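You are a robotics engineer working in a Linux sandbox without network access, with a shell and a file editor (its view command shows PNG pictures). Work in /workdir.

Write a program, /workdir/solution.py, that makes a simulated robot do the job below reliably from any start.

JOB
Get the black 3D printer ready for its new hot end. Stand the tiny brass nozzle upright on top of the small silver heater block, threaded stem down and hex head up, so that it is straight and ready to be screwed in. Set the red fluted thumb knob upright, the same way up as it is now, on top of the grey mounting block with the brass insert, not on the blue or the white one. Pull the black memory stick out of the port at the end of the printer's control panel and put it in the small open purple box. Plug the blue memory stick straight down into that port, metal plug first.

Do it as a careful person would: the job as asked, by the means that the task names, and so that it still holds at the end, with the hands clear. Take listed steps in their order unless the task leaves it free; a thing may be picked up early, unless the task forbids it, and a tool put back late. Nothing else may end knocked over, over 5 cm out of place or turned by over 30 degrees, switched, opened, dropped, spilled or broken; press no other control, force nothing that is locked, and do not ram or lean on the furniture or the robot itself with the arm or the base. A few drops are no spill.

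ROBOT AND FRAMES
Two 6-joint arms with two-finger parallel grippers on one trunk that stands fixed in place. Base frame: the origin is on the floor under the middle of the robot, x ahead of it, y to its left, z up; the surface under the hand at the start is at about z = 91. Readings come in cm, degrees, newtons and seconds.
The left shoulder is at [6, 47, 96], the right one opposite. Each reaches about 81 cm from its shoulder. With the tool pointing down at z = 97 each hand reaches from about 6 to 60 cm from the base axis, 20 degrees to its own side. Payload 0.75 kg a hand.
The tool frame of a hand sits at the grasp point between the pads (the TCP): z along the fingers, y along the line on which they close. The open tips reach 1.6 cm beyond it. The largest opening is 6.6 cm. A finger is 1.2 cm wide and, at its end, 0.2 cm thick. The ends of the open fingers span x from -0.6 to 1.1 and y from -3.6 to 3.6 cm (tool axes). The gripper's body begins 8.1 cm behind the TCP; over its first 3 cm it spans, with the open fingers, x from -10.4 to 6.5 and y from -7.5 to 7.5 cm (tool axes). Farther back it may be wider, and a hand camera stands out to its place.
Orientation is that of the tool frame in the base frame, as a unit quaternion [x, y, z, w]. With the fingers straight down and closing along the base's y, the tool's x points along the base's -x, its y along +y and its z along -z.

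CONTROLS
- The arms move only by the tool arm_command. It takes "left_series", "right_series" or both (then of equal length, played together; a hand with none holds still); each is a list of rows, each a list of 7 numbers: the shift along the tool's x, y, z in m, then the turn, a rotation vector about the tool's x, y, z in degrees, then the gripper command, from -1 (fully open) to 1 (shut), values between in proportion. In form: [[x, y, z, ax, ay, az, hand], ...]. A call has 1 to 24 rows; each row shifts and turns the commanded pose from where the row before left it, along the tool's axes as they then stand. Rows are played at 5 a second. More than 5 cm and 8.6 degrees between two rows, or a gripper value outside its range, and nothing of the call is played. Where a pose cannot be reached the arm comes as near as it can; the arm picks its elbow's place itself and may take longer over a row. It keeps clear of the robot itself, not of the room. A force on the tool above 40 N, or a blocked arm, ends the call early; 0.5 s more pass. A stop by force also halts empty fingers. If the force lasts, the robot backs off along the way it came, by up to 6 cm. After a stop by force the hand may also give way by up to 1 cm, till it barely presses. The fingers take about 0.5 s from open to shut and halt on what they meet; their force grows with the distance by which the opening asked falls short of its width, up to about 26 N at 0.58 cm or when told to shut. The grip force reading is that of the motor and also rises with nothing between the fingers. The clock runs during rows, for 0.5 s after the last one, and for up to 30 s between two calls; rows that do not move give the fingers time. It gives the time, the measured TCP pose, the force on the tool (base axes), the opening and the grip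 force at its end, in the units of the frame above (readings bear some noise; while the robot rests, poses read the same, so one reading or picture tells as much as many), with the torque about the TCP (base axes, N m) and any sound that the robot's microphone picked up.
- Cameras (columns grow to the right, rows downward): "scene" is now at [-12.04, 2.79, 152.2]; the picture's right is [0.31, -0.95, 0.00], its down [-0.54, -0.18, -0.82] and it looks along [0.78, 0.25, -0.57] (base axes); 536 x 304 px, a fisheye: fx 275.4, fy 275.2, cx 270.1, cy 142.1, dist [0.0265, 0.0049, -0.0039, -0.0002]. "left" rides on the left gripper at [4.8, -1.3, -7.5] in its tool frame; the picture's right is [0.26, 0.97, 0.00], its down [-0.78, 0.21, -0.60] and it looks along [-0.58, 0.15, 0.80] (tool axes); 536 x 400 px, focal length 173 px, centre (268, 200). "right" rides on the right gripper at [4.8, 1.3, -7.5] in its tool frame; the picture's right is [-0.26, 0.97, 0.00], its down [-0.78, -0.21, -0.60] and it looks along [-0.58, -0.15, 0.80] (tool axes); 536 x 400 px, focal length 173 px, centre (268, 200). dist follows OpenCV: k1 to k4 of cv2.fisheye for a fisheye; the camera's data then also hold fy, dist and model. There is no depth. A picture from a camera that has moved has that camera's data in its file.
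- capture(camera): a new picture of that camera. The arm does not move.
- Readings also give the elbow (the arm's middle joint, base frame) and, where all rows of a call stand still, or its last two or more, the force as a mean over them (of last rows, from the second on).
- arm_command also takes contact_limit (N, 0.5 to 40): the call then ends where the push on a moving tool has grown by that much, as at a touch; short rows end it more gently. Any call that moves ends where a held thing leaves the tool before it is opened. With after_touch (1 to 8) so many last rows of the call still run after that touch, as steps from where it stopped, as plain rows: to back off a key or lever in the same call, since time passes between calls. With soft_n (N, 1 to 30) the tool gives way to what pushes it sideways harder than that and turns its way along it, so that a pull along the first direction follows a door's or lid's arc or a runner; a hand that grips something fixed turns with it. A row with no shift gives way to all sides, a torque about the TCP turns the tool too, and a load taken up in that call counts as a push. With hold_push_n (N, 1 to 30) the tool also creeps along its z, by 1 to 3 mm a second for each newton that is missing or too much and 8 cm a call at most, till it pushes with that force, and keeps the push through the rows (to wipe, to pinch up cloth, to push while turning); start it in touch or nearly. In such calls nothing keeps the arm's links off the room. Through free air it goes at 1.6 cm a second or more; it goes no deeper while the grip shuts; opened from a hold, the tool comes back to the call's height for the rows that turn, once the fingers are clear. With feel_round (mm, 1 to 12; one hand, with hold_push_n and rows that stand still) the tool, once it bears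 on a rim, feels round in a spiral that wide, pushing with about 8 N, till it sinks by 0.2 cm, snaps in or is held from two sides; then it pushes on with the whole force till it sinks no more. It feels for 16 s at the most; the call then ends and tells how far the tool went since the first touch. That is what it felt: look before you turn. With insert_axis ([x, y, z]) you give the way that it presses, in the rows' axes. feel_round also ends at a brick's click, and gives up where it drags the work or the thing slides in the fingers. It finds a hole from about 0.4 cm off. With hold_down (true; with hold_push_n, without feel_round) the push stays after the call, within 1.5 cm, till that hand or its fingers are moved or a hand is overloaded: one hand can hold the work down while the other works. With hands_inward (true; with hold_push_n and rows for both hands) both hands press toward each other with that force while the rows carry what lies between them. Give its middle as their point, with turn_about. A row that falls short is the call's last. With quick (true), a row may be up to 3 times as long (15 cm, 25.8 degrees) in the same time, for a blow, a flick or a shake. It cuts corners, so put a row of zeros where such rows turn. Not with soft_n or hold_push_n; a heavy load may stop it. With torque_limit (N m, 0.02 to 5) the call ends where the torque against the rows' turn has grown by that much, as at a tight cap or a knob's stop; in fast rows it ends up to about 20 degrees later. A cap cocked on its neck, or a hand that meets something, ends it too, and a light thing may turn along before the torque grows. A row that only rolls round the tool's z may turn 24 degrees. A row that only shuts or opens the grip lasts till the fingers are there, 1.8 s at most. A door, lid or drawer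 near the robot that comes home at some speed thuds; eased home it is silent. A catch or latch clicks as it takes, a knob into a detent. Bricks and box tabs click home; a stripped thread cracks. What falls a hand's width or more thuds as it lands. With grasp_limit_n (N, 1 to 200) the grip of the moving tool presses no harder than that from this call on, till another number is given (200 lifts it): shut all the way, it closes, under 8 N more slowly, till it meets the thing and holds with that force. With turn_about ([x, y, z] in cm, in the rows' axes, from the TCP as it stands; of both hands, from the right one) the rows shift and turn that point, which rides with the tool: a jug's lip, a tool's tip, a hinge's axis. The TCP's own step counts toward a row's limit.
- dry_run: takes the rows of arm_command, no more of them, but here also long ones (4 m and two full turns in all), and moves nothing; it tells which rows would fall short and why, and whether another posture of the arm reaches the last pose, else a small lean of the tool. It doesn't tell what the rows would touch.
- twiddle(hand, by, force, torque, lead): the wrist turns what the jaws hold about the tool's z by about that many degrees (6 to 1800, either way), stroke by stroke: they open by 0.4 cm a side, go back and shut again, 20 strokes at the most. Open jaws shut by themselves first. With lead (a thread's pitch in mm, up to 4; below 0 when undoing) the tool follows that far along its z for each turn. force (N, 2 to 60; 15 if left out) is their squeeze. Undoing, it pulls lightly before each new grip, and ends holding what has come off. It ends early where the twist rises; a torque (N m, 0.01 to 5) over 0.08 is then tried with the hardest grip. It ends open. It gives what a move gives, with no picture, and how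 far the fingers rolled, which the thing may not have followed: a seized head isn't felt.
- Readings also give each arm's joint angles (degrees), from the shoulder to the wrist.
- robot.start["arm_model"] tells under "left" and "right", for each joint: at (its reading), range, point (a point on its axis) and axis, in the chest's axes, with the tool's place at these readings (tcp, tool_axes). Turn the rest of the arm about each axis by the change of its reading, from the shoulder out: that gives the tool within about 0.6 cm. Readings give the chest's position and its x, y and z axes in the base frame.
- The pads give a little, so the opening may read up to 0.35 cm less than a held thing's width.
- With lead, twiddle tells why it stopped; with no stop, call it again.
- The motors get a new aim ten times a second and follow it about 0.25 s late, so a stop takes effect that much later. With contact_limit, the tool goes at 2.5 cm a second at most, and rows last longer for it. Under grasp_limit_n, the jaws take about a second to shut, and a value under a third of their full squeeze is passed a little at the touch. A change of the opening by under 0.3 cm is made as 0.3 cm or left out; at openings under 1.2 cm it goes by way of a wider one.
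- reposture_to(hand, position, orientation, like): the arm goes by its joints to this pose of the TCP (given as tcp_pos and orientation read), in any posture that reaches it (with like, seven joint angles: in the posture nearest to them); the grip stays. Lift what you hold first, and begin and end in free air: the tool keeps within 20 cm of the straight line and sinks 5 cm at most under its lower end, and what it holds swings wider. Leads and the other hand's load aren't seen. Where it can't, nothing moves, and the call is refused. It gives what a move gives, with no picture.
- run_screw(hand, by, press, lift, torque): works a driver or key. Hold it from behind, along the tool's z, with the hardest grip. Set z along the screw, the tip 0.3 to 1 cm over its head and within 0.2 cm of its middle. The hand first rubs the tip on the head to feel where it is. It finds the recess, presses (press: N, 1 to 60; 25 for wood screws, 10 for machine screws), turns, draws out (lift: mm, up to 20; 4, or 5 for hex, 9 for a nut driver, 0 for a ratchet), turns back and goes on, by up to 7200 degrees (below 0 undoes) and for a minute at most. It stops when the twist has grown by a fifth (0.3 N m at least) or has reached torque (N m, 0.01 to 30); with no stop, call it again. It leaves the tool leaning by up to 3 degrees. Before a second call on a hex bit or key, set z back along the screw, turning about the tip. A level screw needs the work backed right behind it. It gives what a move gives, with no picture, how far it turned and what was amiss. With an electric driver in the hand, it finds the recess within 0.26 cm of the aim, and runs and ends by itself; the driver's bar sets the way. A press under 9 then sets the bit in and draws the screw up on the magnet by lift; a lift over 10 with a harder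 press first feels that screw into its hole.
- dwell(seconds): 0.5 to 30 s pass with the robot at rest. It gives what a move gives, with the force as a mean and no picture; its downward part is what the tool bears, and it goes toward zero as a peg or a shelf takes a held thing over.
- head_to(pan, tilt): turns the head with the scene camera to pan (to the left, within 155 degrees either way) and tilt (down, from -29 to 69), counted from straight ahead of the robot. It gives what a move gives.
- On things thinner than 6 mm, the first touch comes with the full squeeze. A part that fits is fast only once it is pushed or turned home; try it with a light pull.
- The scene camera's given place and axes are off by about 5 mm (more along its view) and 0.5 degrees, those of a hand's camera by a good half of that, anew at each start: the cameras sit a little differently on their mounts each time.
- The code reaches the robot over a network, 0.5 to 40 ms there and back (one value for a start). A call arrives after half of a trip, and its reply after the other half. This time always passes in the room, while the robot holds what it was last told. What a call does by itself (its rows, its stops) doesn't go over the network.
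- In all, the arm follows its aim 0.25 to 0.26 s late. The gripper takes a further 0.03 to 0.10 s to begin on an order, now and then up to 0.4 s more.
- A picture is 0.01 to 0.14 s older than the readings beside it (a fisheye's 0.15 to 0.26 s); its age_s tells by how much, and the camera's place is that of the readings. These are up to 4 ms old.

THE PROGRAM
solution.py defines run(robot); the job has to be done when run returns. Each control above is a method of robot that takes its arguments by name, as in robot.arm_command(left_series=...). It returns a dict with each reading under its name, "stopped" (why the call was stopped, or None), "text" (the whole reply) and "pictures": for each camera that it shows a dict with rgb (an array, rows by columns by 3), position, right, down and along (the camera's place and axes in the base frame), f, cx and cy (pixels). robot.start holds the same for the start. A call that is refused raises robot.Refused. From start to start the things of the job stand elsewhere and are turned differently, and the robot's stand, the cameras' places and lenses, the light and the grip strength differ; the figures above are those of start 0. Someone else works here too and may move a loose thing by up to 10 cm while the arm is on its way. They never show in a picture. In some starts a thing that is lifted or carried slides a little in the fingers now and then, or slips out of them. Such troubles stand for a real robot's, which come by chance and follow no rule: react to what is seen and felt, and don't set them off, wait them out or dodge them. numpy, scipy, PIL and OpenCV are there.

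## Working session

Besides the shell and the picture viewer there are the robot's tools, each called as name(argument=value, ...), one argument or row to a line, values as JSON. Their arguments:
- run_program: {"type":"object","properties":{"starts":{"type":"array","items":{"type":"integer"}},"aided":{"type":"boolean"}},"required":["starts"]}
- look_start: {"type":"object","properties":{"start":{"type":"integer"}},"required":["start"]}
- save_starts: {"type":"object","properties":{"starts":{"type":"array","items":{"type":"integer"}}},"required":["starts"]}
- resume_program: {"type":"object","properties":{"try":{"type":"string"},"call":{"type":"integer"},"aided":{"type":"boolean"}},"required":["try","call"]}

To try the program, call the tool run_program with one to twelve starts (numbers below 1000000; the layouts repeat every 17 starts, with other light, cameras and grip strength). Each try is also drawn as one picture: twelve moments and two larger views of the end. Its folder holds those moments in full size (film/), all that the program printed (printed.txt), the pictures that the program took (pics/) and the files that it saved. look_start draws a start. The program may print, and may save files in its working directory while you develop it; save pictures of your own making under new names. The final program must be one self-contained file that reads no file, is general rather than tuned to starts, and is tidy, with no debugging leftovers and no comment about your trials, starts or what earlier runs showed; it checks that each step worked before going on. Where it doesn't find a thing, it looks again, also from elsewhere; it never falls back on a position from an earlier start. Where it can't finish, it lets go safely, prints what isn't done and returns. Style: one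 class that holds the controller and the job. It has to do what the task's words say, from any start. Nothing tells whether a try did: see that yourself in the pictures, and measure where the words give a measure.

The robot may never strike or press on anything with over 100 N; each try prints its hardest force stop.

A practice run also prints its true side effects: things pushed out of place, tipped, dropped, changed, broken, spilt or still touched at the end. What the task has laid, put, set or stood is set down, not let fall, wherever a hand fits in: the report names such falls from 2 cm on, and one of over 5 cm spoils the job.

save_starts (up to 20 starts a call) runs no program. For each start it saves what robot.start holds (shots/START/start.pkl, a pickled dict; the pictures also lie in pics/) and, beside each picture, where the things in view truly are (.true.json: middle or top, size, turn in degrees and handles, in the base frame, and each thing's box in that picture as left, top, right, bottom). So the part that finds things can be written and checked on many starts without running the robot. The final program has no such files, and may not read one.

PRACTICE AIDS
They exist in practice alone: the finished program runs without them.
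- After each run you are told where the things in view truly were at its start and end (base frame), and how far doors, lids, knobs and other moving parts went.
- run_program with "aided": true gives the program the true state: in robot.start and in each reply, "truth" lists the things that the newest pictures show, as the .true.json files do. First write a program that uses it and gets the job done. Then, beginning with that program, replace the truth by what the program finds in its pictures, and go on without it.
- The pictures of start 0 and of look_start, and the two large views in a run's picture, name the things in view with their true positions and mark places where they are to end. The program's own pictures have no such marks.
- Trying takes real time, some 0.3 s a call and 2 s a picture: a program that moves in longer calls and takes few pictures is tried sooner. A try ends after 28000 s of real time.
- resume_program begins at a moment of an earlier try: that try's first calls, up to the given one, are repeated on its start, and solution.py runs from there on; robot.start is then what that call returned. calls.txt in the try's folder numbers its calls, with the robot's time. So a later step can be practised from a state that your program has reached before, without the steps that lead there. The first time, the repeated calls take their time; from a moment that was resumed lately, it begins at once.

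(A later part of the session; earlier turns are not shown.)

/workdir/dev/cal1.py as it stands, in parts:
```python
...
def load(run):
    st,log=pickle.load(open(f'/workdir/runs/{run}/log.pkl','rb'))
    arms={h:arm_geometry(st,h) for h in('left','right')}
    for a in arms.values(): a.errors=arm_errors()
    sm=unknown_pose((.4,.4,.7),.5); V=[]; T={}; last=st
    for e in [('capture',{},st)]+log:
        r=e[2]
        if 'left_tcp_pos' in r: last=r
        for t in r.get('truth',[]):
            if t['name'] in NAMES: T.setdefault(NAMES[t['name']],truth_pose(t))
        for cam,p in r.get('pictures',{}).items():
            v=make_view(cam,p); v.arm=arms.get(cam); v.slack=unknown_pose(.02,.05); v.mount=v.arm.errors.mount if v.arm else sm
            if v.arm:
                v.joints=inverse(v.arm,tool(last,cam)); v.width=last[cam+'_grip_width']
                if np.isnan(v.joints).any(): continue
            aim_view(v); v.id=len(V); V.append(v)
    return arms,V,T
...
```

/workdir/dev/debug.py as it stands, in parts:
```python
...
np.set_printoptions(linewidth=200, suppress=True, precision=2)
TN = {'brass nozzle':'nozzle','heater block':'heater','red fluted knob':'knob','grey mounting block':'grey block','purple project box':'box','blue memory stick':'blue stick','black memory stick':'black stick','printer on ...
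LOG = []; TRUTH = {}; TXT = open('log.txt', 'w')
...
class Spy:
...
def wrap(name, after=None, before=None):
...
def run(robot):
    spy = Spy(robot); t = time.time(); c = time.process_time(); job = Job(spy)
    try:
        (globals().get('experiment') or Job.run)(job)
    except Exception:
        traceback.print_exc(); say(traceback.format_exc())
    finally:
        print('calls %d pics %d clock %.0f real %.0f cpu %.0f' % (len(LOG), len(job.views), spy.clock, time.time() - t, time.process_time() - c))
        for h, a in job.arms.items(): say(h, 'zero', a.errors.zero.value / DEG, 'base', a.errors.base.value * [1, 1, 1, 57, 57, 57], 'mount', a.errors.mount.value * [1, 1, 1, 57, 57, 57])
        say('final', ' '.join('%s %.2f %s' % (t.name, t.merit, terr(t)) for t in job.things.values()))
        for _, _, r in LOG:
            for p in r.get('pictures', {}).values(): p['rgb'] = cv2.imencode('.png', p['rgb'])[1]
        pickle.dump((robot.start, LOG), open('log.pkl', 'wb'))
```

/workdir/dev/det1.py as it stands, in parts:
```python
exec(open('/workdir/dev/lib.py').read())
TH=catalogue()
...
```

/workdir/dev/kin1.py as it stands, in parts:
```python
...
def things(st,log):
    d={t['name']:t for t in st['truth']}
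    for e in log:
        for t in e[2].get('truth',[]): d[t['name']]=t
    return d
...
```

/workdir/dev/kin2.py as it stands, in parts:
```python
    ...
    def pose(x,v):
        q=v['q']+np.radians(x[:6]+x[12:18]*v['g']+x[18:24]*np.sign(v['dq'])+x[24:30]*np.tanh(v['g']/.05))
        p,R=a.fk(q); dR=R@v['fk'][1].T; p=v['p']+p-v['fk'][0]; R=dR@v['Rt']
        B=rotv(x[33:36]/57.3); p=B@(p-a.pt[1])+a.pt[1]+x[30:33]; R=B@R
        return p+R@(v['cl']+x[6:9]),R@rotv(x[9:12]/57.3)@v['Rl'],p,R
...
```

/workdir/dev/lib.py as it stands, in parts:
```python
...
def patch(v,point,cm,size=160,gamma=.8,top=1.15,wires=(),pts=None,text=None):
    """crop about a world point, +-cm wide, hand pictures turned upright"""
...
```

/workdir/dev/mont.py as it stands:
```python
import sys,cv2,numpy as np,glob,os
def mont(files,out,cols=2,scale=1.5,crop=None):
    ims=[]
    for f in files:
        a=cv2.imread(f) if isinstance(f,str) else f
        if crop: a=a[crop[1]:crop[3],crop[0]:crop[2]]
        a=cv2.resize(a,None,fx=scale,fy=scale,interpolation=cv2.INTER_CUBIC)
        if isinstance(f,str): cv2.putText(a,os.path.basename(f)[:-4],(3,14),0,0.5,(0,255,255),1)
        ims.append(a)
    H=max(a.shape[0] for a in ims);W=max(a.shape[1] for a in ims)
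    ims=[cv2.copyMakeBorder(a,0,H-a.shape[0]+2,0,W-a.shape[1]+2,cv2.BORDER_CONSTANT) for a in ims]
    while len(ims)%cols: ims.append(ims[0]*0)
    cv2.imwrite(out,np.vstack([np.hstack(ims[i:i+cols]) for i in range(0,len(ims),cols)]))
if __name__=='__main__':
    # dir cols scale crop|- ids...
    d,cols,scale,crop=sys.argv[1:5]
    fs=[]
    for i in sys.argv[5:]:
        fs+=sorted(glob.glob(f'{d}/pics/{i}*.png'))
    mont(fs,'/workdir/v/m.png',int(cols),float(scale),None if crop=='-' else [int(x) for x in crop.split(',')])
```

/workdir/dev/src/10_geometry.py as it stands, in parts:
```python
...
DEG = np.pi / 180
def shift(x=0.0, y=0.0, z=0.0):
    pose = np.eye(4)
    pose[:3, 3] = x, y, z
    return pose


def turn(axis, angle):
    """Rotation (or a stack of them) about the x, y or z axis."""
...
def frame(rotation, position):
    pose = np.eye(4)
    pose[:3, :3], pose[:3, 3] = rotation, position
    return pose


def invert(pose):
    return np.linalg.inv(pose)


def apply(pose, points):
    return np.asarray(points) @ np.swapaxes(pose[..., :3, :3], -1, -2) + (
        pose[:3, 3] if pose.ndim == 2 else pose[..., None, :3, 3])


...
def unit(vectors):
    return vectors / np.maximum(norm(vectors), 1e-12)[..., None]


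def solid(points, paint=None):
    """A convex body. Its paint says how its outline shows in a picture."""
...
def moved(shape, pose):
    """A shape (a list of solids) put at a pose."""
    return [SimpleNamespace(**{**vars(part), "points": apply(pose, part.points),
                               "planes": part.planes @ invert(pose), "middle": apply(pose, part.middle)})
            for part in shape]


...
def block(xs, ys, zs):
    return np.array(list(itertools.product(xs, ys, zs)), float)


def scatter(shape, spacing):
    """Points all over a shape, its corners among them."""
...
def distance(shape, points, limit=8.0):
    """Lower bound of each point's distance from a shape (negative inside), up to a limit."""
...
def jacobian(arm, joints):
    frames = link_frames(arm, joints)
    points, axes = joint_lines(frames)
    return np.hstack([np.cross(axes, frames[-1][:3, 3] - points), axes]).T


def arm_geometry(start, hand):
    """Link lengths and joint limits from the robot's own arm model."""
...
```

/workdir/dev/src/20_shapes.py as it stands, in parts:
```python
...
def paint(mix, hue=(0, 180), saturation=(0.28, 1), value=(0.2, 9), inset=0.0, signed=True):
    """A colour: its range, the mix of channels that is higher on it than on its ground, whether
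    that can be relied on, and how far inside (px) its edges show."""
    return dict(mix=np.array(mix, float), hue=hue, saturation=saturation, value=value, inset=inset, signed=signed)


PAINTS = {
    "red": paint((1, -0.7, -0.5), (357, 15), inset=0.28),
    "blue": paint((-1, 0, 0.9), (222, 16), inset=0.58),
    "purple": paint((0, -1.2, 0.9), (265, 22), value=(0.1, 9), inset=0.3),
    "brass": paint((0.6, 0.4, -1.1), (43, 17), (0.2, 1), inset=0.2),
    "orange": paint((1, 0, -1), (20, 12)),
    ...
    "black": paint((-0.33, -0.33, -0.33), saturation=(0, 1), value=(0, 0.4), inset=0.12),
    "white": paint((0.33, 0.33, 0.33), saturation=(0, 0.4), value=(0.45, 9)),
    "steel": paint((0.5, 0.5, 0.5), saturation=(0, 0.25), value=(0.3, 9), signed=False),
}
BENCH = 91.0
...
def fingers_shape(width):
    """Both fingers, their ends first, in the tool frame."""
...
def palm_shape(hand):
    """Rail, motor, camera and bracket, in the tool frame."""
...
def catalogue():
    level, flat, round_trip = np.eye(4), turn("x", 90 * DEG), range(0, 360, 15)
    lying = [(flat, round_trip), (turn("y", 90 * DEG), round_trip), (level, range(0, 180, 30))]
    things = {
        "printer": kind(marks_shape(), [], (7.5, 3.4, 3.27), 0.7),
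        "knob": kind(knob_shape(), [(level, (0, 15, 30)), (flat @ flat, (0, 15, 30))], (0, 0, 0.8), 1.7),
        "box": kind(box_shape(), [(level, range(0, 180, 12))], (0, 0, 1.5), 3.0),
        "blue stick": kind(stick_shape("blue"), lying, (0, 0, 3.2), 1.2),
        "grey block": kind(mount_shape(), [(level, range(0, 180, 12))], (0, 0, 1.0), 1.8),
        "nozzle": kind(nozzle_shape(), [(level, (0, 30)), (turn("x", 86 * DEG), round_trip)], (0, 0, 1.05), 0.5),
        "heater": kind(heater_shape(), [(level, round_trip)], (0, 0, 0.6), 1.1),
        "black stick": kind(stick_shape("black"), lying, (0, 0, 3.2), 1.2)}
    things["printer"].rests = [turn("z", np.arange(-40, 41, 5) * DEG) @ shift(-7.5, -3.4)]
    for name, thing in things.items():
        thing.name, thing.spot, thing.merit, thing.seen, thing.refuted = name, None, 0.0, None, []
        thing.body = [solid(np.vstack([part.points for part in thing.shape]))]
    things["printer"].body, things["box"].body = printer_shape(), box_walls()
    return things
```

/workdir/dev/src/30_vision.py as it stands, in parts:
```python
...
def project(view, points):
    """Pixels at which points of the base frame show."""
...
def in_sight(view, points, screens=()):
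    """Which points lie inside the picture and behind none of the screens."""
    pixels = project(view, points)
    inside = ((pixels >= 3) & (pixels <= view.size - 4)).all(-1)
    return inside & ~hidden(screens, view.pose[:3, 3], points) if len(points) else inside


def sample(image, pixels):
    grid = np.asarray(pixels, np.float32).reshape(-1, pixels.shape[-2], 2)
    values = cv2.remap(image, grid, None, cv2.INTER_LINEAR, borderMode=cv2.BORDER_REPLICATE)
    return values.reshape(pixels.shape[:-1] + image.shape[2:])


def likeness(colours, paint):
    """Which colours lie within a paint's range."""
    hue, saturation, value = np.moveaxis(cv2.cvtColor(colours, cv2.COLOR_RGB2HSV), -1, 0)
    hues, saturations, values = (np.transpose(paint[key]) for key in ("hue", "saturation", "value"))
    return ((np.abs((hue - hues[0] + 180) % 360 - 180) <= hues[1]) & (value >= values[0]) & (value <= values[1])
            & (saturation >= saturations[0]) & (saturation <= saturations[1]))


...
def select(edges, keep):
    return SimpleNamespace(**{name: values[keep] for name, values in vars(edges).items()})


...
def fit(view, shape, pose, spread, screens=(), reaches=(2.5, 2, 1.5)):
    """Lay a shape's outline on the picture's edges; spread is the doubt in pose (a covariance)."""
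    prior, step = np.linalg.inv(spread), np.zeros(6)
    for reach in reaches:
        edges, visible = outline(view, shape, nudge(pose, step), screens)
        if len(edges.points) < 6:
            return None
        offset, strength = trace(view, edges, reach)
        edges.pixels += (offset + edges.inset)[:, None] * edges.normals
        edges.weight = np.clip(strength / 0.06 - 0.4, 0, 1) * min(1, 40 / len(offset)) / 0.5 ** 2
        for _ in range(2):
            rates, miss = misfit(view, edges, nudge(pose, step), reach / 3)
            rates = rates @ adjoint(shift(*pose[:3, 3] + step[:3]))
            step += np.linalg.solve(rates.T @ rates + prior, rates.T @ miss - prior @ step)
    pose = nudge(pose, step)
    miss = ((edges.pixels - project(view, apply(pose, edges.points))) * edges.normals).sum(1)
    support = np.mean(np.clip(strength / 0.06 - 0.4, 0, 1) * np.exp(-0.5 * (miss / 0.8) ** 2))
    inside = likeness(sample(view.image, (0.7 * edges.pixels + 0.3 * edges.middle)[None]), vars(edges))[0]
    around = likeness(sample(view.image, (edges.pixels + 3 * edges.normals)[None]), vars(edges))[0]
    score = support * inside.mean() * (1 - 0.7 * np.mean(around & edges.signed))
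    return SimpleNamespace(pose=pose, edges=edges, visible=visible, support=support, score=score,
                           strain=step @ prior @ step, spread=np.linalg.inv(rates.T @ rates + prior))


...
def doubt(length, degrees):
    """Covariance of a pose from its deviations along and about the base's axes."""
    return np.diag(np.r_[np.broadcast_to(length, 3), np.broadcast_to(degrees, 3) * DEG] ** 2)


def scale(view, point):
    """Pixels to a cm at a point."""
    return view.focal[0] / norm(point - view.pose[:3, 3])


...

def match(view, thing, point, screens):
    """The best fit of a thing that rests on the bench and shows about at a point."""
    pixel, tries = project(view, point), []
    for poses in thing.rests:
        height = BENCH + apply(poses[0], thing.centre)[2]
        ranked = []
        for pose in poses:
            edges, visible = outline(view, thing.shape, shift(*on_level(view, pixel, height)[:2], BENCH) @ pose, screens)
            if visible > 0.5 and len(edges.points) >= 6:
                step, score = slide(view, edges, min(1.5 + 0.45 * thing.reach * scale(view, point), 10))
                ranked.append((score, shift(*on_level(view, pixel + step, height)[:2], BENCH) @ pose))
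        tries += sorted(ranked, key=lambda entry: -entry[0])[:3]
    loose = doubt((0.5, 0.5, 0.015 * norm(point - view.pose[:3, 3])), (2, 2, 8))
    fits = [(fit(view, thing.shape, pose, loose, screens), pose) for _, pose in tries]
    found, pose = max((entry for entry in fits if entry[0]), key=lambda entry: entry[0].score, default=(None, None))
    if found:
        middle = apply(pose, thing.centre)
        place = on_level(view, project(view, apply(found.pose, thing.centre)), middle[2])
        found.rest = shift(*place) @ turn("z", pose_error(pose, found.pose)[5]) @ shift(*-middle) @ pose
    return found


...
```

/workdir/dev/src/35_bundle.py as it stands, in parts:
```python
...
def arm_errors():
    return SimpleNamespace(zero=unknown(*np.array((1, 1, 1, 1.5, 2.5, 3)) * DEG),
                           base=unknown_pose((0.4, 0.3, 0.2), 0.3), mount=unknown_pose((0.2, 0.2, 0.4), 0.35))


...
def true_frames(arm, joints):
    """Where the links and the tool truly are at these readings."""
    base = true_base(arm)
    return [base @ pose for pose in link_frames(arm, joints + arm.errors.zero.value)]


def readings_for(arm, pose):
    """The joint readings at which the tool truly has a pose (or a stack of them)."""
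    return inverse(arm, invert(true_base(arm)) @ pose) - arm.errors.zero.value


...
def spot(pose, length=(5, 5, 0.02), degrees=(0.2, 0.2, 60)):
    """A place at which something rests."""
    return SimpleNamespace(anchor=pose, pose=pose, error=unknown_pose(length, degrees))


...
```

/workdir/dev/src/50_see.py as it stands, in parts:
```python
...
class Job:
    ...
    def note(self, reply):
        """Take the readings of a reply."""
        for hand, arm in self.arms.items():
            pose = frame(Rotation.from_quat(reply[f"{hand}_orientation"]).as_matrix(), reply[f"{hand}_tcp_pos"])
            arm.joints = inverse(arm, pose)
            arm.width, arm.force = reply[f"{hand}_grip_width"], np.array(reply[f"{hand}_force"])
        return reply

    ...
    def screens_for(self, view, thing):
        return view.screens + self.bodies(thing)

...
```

View /workdir/v/m.png

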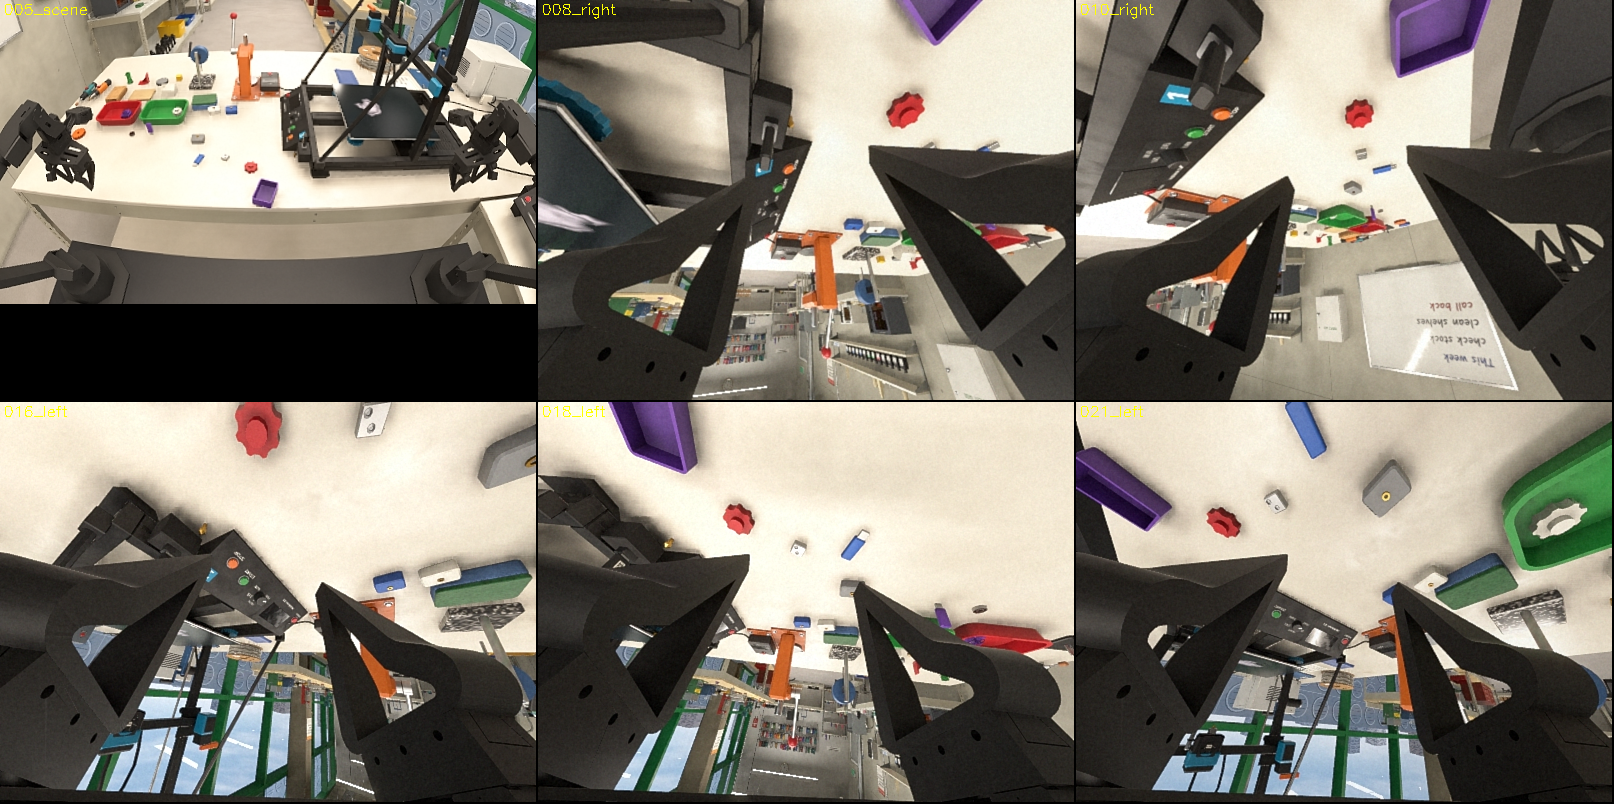

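```bash
cd /workdir; cat > dev/replay.py <<'E'
# exec(open('/workdir/dev/replay.py').read()); job = replay(rundir, stop_view=None)
exec(open('/workdir/dev/lib.py').read())
_cwd=os.getcwd(); os.makedirs('/tmp/rp',exist_ok=True); os.chdir('/tmp/rp')
exec(open('/workdir/dev/debug.py').read().replace('#HOOKS',open('/workdir/dev/hooks.py').read() if os.path.exists('/workdir/dev/hooks.py') else ''))
os.chdir(_cwd)
class Done(BaseException): pass
def load(d):
    start,log=pickle.load(open(d+'/log.pkl','rb'))
    for _,_,r in log:
        for p in r.get('pictures',{}).values():
            if p['rgb'].ndim<3: p['rgb']=cv2.imdecode(p['rgb'],1)
    return start,log
class Fake:
    class Refused(Exception): pass
    def __init__(s,d,stop=None):
        s.start,s.log=load(d); s.i=0; s.last=s.start; s.stop=stop; s.job=None
    def __getattr__(s,n):
        def f(**k):
            if s.i>=len(s.log) or (s.stop is not None and s.i>=s.stop): raise Done()
            if n=='capture':
                while s.log[s.i][0]!='capture':
                    s.last=s.log[s.i][2]; s.job.note(s.last); s.i+=1
                    if s.i>=len(s.log): raise Done()
                if s.log[s.i][1]!=k: print('replay diverged at',s.i); raise Done()
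            elif s.log[s.i][0]=='capture': return s.last
            r=s.log[s.i][2]; s.i+=1
            if n!='capture': s.last=r
            return r
        return f
IMG={}
def _keep(s,v,*a): IMG[id(v)]=v.image; v.call=len(LOG)
wrap('study',_keep)
def replay(d,stop=None,fn=None,echo=False):
    global TXT
    LOG.clear(); TRUTH.clear(); IMG.clear(); TXT=sys.stdout if echo else open('/tmp/rp/log.txt','w')
    fk=Fake(d,stop); job=Job(Spy(fk)); fk.job=job
    try: (fn or Job.run)(job)
    except Done: pass
    for v in job.views: v.image=IMG[id(v)]
    return job
E
cat > /tmp/t.py <<'E'
exec(open('/workdir/dev/replay.py').read())
ims=[]
for s in (0,5,9):
    job=replay(f'/workdir/runs/006_start{s}')
    for name in ('grey block','heater'):
      th=job.things[name]; row=[]
      for v in job.views:
        if v.camera=='scene' or not in_sight(v,th.spot.pose[None,:3,3])[0]: continue
        f=fit(v,th.shape,th.spot.pose,doubt(.1,1),job.screens_for(v,th))
        if not f: continue
        e=f.edges; ins=likeness(sample(v.image,(0.7*e.pixels+0.3*e.middle)[None]),vars(e))[0].mean(); ar=likeness(sample(v.image,(e.pixels+3*e.normals)[None]),vars(e))[0].mean()
        row.append(patch(v,apply(th.spot.pose,th.centre),th.reach*2,170,pts=e.pixels,text='%.2f i%.2f a%.2f s%.0f'%(f.support,ins,ar,scale(v,th.spot.pose[:3,3]))))
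      ims+=row[-4:]+[row[0]*0]*(4-len(row[-4:]))
mont(ims,'/workdir/v/m.png',8,1)
E
python3 /tmp/t.py
```

```text
(no output)
```

View /workdir/v/m.png

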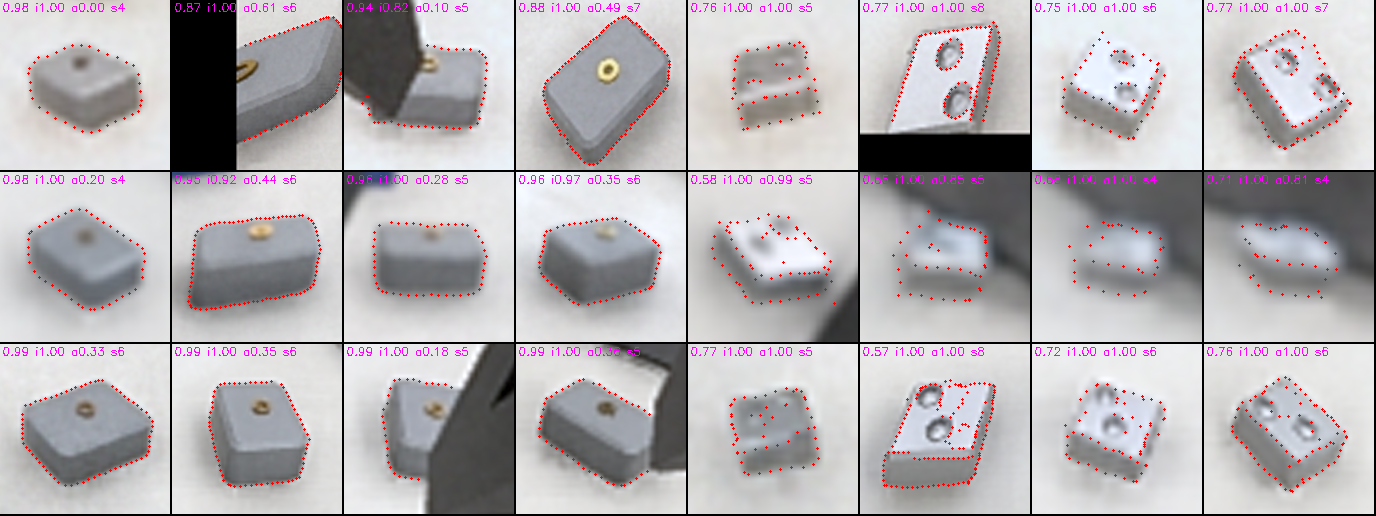

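```bash
cd /workdir; python3 - <<'E'
import re
def sub(f,a,b,n=1):
    t=open(f).read(); assert t.count(a)>=1,(f,a); open(f,'w').write(t.replace(a,b) if n==0 else t.replace(a,b,n))
f='dev/src/30_vision.py'
sub(f,"around = likeness(sample(view.image, (edges.pixels + 3 * edges.normals)[None]), vars(edges))[0]","around = likeness(1.2 * sample(view.image, (edges.pixels + 3 * edges.normals)[None]), vars(edges))[0]")
sub(f,'''def match(view, thing, point, screens):
    """The best fit of a thing that rests on the bench and shows about at a point."""''','''def bare_bench(view, grid):
    """Which points of a grid show plain bench, with nothing else near them."""
    pixels = project(view, grid)
    colours = sample(view.image, pixels)
    grey = cv2.GaussianBlur(colours.mean(2), (0, 0), 1)
    plain = (likeness(colours, PAINTS["bench"]) & (np.abs(grey - cv2.GaussianBlur(grey, (0, 0), 4)) < 0.035)
             & ((pixels >= 0) & (pixels < view.size)).all(-1) & (scale(view, grid) > 3))
    return cv2.erode(plain.astype(np.uint8), np.ones((9, 9))) > 0


def match(view, thing, point, ground, screens):
    """The best fit of a thing that rests at the height of ground and shows about at a point."""''')
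sub(f,"height = BENCH + apply(poses[0], thing.centre)[2]","height = ground + apply(poses[0], thing.centre)[2]")
sub(f,"height)[:2], BENCH) @ pose","height)[:2], ground) @ pose",0)
f='dev/src/20_shapes.py'
sub(f,'''    "white": paint((0.33, 0.33, 0.33), saturation=(0, 0.4), value=(0.45, 9)),\n''','''    "bench": paint((0.33, 0.33, 0.33), saturation=(0, 0.18), value=(0.7, 9)),\n''')
sub(f,"thing.name, thing.spot, thing.merit, thing.seen, thing.refuted = name, None, 0.0, None, []","thing.name, thing.spot, thing.merit, thing.seen = name, None, 0.0, None\n        thing.last_place, thing.refuted, thing.failed_grips = None, [], []")
f='dev/src/10_geometry.py'
t=open(f).read(); t=re.sub(r'def jacobian.*?\n\n\n','',t,flags=re.S); open(f,'w').write(t)
E
cat > dev/src/40_reach.py <<'E'
# ---------------------------------------------------------------- reach, room and grips

SEAT = shift(z=5.5)                                          # a plugged stick, in the printer's frame
PAD = np.array((0.36, 0.0, 1.6))                             # middle of the fingers' ends, in the tool frame
SLACK = np.array((0.12, 1.1, 0.25, 0.15, 0.15, 0.15)) * DEG  # half the band in which friction holds a joint
DROOP = np.array((0, 1.25, 0.2, 0, 0, 0)) * DEG              # middle of that band
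HOVER = 7.0                                                  # how far off the hand looks before it closes in
GAP = 1.5                                                    # how much wider than a thing the fingers open


def make_arm(start, hand):
    arm = arm_geometry(start, hand)
    arm.errors, arm.palm = arm_errors(), palm_shape(hand)
    arm.finger_points, arm.palm_points = scatter(fingers_shape(0.0)[::2], 0.55), scatter(arm.palm, 1.6)
    arm.play, arm.grip, arm.load = np.zeros(6), -1.0, None
    arm.home = np.array((-np.sign(arm.shoulder[1]) * 15, -28, 106, 0, 100, 0)) * DEG
    return arm


def arm_shape(arm):
    """The hand and the two long links as they stand."""
    frames = true_frames(arm, arm.joints)
    links = [moved([solid(block((-4.5, 4.5), (-4.5, 4.5), (-3, length + 3)))], frames[i])[0]
             for i, length in ((1, arm.upper), (2, arm.fore))]
    return moved(fingers_shape(round(arm.width, 2)) + arm.palm, frames[-1]) + links


def room(arm, joints, widths, obstacles, floor=None):
    """The least room to spare (cm) around an arm, for each of a stack of postures.

    With a floor, the arm's load counts too, and all of it has to stay above that height.
    """
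    frames = true_frames(arm, joints)
    finger = arm.finger_points + np.reshape(widths, (-1, 1, 1)) / 2 * Y
    parts = [(apply(frames[-1], points), 0.1 + 0.05 * (PAD[2] - points[..., 2]))
             for points in (finger, finger * (1, -1, 1), arm.palm_points)]
    for i, skip in ((1, 5), (2, 1)):
        parts.append((np.linspace(frames[i][:, :3, 3], frames[i + 1][:, :3, 3], 11, axis=1)[:, skip:], 5.0))
    if arm.load and floor:
        parts.append((apply(frames[-1] @ arm.load.pose, arm.load.thing.body[0].points), 0.3))
    spare = [(distance(obstacles, points.reshape(-1, 3), 7.5 if np.ndim(wanted) == 0 else 3.5)
              .reshape(points.shape[:2]) - wanted).min(1) for points, wanted in parts]
    if floor:
        spare += [points[..., 2].min(1) - floor for points, _ in parts]
    return np.min(spare, 0)


def effort(arm, poses):
    """How awkward tool poses are for an arm (inf if impossible), and the readings for them."""
    joints = readings_for(arm, poses)
    _, _, elbow, forearm, wrist, roll = np.moveaxis(joints, -1, 0) / DEG
    corners = np.vstack([part.points for part in arm.palm])
    lowest = (poses[..., 2, :3] @ corners.T).min(-1) + poses[..., 2, 3] - BENCH
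    with np.errstate(invalid="ignore"):
        fine = (((joints > arm.limits[:, 0] + 5 * DEG) & (joints < arm.limits[:, 1] - 5 * DEG)).all(-1)
                & (elbow > 17) & (wrist > 14) & (lowest > 0.7))
    cost = ((np.maximum(55 - elbow, 0) / 25) ** 2 + (np.maximum(35 - wrist, 0) / 15) ** 2 + (forearm / 70) ** 2
            + (roll / 130) ** 2 + (np.maximum(2.5 - lowest, 0) / 1.2) ** 2)
    return np.where(fine, cost, np.inf), joints


def above(poses, height):
    """The tool on its way to or from poses: straight up at first, then back so that its camera sees the place."""
    back = unit(Z - poses[..., :3, 2] - 0.6 * poses[..., :3, 0])
    lifted = poses.copy()
    lifted[..., :3, 3] += min(height, 2.5) * Z + max(height - 2.5, 0) * back
    return lifted


def ease(arm, poses, widths, obstacles):
    """What it costs an arm to work at each tool pose, and to come and go there; inf where it cannot."""
    cost, tightest = effort(arm, poses)[0], np.ones(len(poses))
    for height in (0, 2.5, 4.7, HOVER):
        awkward, joints = effort(arm, above(poses, height))
        live = np.isfinite(cost + awkward)
        if live.any():
            tightest[live] = np.minimum(tightest[live], room(arm, joints[live], widths[live], obstacles))
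        cost[~live | (tightest < 0)] = np.inf
    return cost + 3 * (1 - tightest) ** 2


def pinch(points, yaws, leans, depth):
    """Tool poses that close about points, from every yaw and lean (degrees), with the tips depth beyond them."""
    poses = (turn("z", np.array(yaws)[:, None] * DEG) @ turn("y", (180 - np.array(leans)) * DEG)
             @ shift(*depth * Z - PAD)).reshape(-1, 4, 4)
    return np.concatenate([shift(*point) @ poses for point in points])


def choices(poses, cost=0.0, width=0.0):
    """A stack of poses, each with a cost and, for grips, the width held."""
    return SimpleNamespace(poses=poses, cost=cost + np.zeros(len(poses)), width=width + np.zeros(len(poses)))


def grips_of(name):
    """The ways to hold a thing, as tool poses in its frame."""
    if name == "nozzle":
        poses = pinch([(0, 0, 1.35)], range(0, 360, 10), range(-140, 141, 7), 0.55)
        corner = (1 - np.cos(6 * np.arctan2(poses[:, 1, 1], poses[:, 0, 1]) + np.pi)) / 2
        return choices(poses, 0.3 * corner + (np.arcsin(poses[:, 2, 0]) / DEG + 20) ** 2 / 40 ** 2, 0.85)
    if name == "knob":
        poses = pinch([(0, 0, 0.55)], range(0, 360, 15), range(-56, 57, 7), 0.35)
        return choices(poses, (np.arcsin(poses[:, 2, 0]) / DEG + 10) ** 2 / 45 ** 2, 4.0)
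    along = (4.2,) if name == "black stick" else (2.0, 3.2)
    poses = pinch([(0, 0, z) for z in along], range(0, 360, 90), range(-180, 180, 6), 0.9)
    return choices(poses, 0.0, np.where(np.abs(poses[:, 0, 1]) > 0.5, 1.8, 0.9))


def fitting(grips, pose):
    """The grips that close level and from above on a thing at a pose, raised clear of the bench."""
    tools = pose @ grips.poses
    tips = apply(tools, PAD + np.outer((-0.5, 0.5), X))[..., 2].min(1)
    tools[:, 2, 3] += np.maximum(BENCH + 0.18 - tips, 0)
    return select(choices(invert(pose) @ tools, grips.cost, grips.width),
                  (np.abs(tools[:, 2, 1]) < 0.1) & (tools[:, 2, 2] < -0.5))


def upright(height):
    """Goals for a thing that is to stand on the middle of another, turned any way."""
    return choices(shift(z=height) @ turn("z", np.arange(0, 360, 10) * DEG))


def laid(thing, height, headings):
    """Goals for a stick that is to be laid down plug first, the flatter the better."""
    poses, costs = [], []
    for slope, roll in itertools.product(range(0, 61, 6), range(0, 360, 90)):
        pose = turn("y", (90 - slope) * DEG) @ turn("z", roll * DEG)
        pose = shift(-2.55, 0, height - apply(pose, thing.body[0].points)[:, 2].min()) @ pose
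        poses.append(turn("z", np.array(headings) * DEG) @ pose)
        costs += [(slope / 22) ** 2] * len(headings)
    return choices(np.concatenate(poses), np.array(costs))


def on(pose, goals):
    """Goals given in a frame, in the base frame."""
    return choices(pose @ goals.poses, goals.cost)
E
python3 - <<'E'
import json,glob
for f in glob.glob('/workdir/shots/0/**/*scene.true.json',recursive=True):
    for t in json.load(open(f)):
        if t['name'] in('grey mounting block','purple project box','red fluted knob','brass nozzle','blue memory stick','black memory stick') or 'goal' in t['name']: print(t)
E
tail -n 5 runs/006_start0/calls.txt | cut -c1-200
```

```text
12 32.7 s capture
13 35.6 s arm_command
14 35.6 s capture
15 39.2 s arm_command
16 39.2 s captureTraceback (most recent call last):
  File "<stdin>", line 4, in <module>
TypeError: string indices must be integers, not 'str'
```

```bash
cd /workdir; python3 - <<'E'
import json,glob
for f in glob.glob('/workdir/shots/0/**/*scene.true.json',recursive=True):
    d=json.load(open(f)); print(d.keys())
    for t in d['things']:
        if t['name'] in('grey mounting block','purple project box','red fluted knob','brass nozzle','blue memory stick','black memory stick') or 'goal' in t['name']: print(t)
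    print({k:v for k,v in d.items() if k!='things'})
E
```

```text
dict_keys(['time_s', 'things'])
{'name': 'brass nozzle', 'centre': [47.7, -7.4, 92.0], 'size': [1.0, 0.8, 2.0], 'yaw': -176.0, 'tilt': 0, 'foot_top_z': [91.0, 93.0]}
{'name': 'red fluted knob', 'centre': [42.8, 5.7, 92.0], 'size': [3.9, 3.9, 2.0], 'yaw': -165.0, 'tilt': 0, 'foot_top_z': [91.0, 93.0], 'box': [311, 202, 325, 215]}
{'name': 'grey mounting block', 'centre': [54.8, 23.9, 92.0], 'size': [4.4, 3.2, 2.0], 'yaw': -87.0, 'tilt': 0, 'foot_top_z': [91.0, 93.0], 'box': [264, 164, 279, 175]}
{'name': 'black memory stick', 'centre': [46.0, -9.6, 99.1], 'size': [1.8, 0.9, 5.2], 'yaw': -180.0, 'tilt': 0, 'foot_top_z': [96.5, 101.7], 'box': [373, 184, 381, 199]}
{'name': 'purple project box', 'centre': [32.8, 1.3, 92.3], 'size': [7.2, 5.2, 2.6], 'yaw': -17.0, 'tilt': 0, 'foot_top_z': [91.0, 93.6], 'box': [312, 221, 343, 254]}
{'name': 'blue memory stick', 'centre': [45.4, 22.1, 91.4], 'size': [1.8, 0.9, 5.2], 'yaw': 70.0, 'tilt': 90, 'foot_top_z': [91.0, 91.9], 'box': [260, 184, 275, 196]}
{'time_s': 0.0}
```

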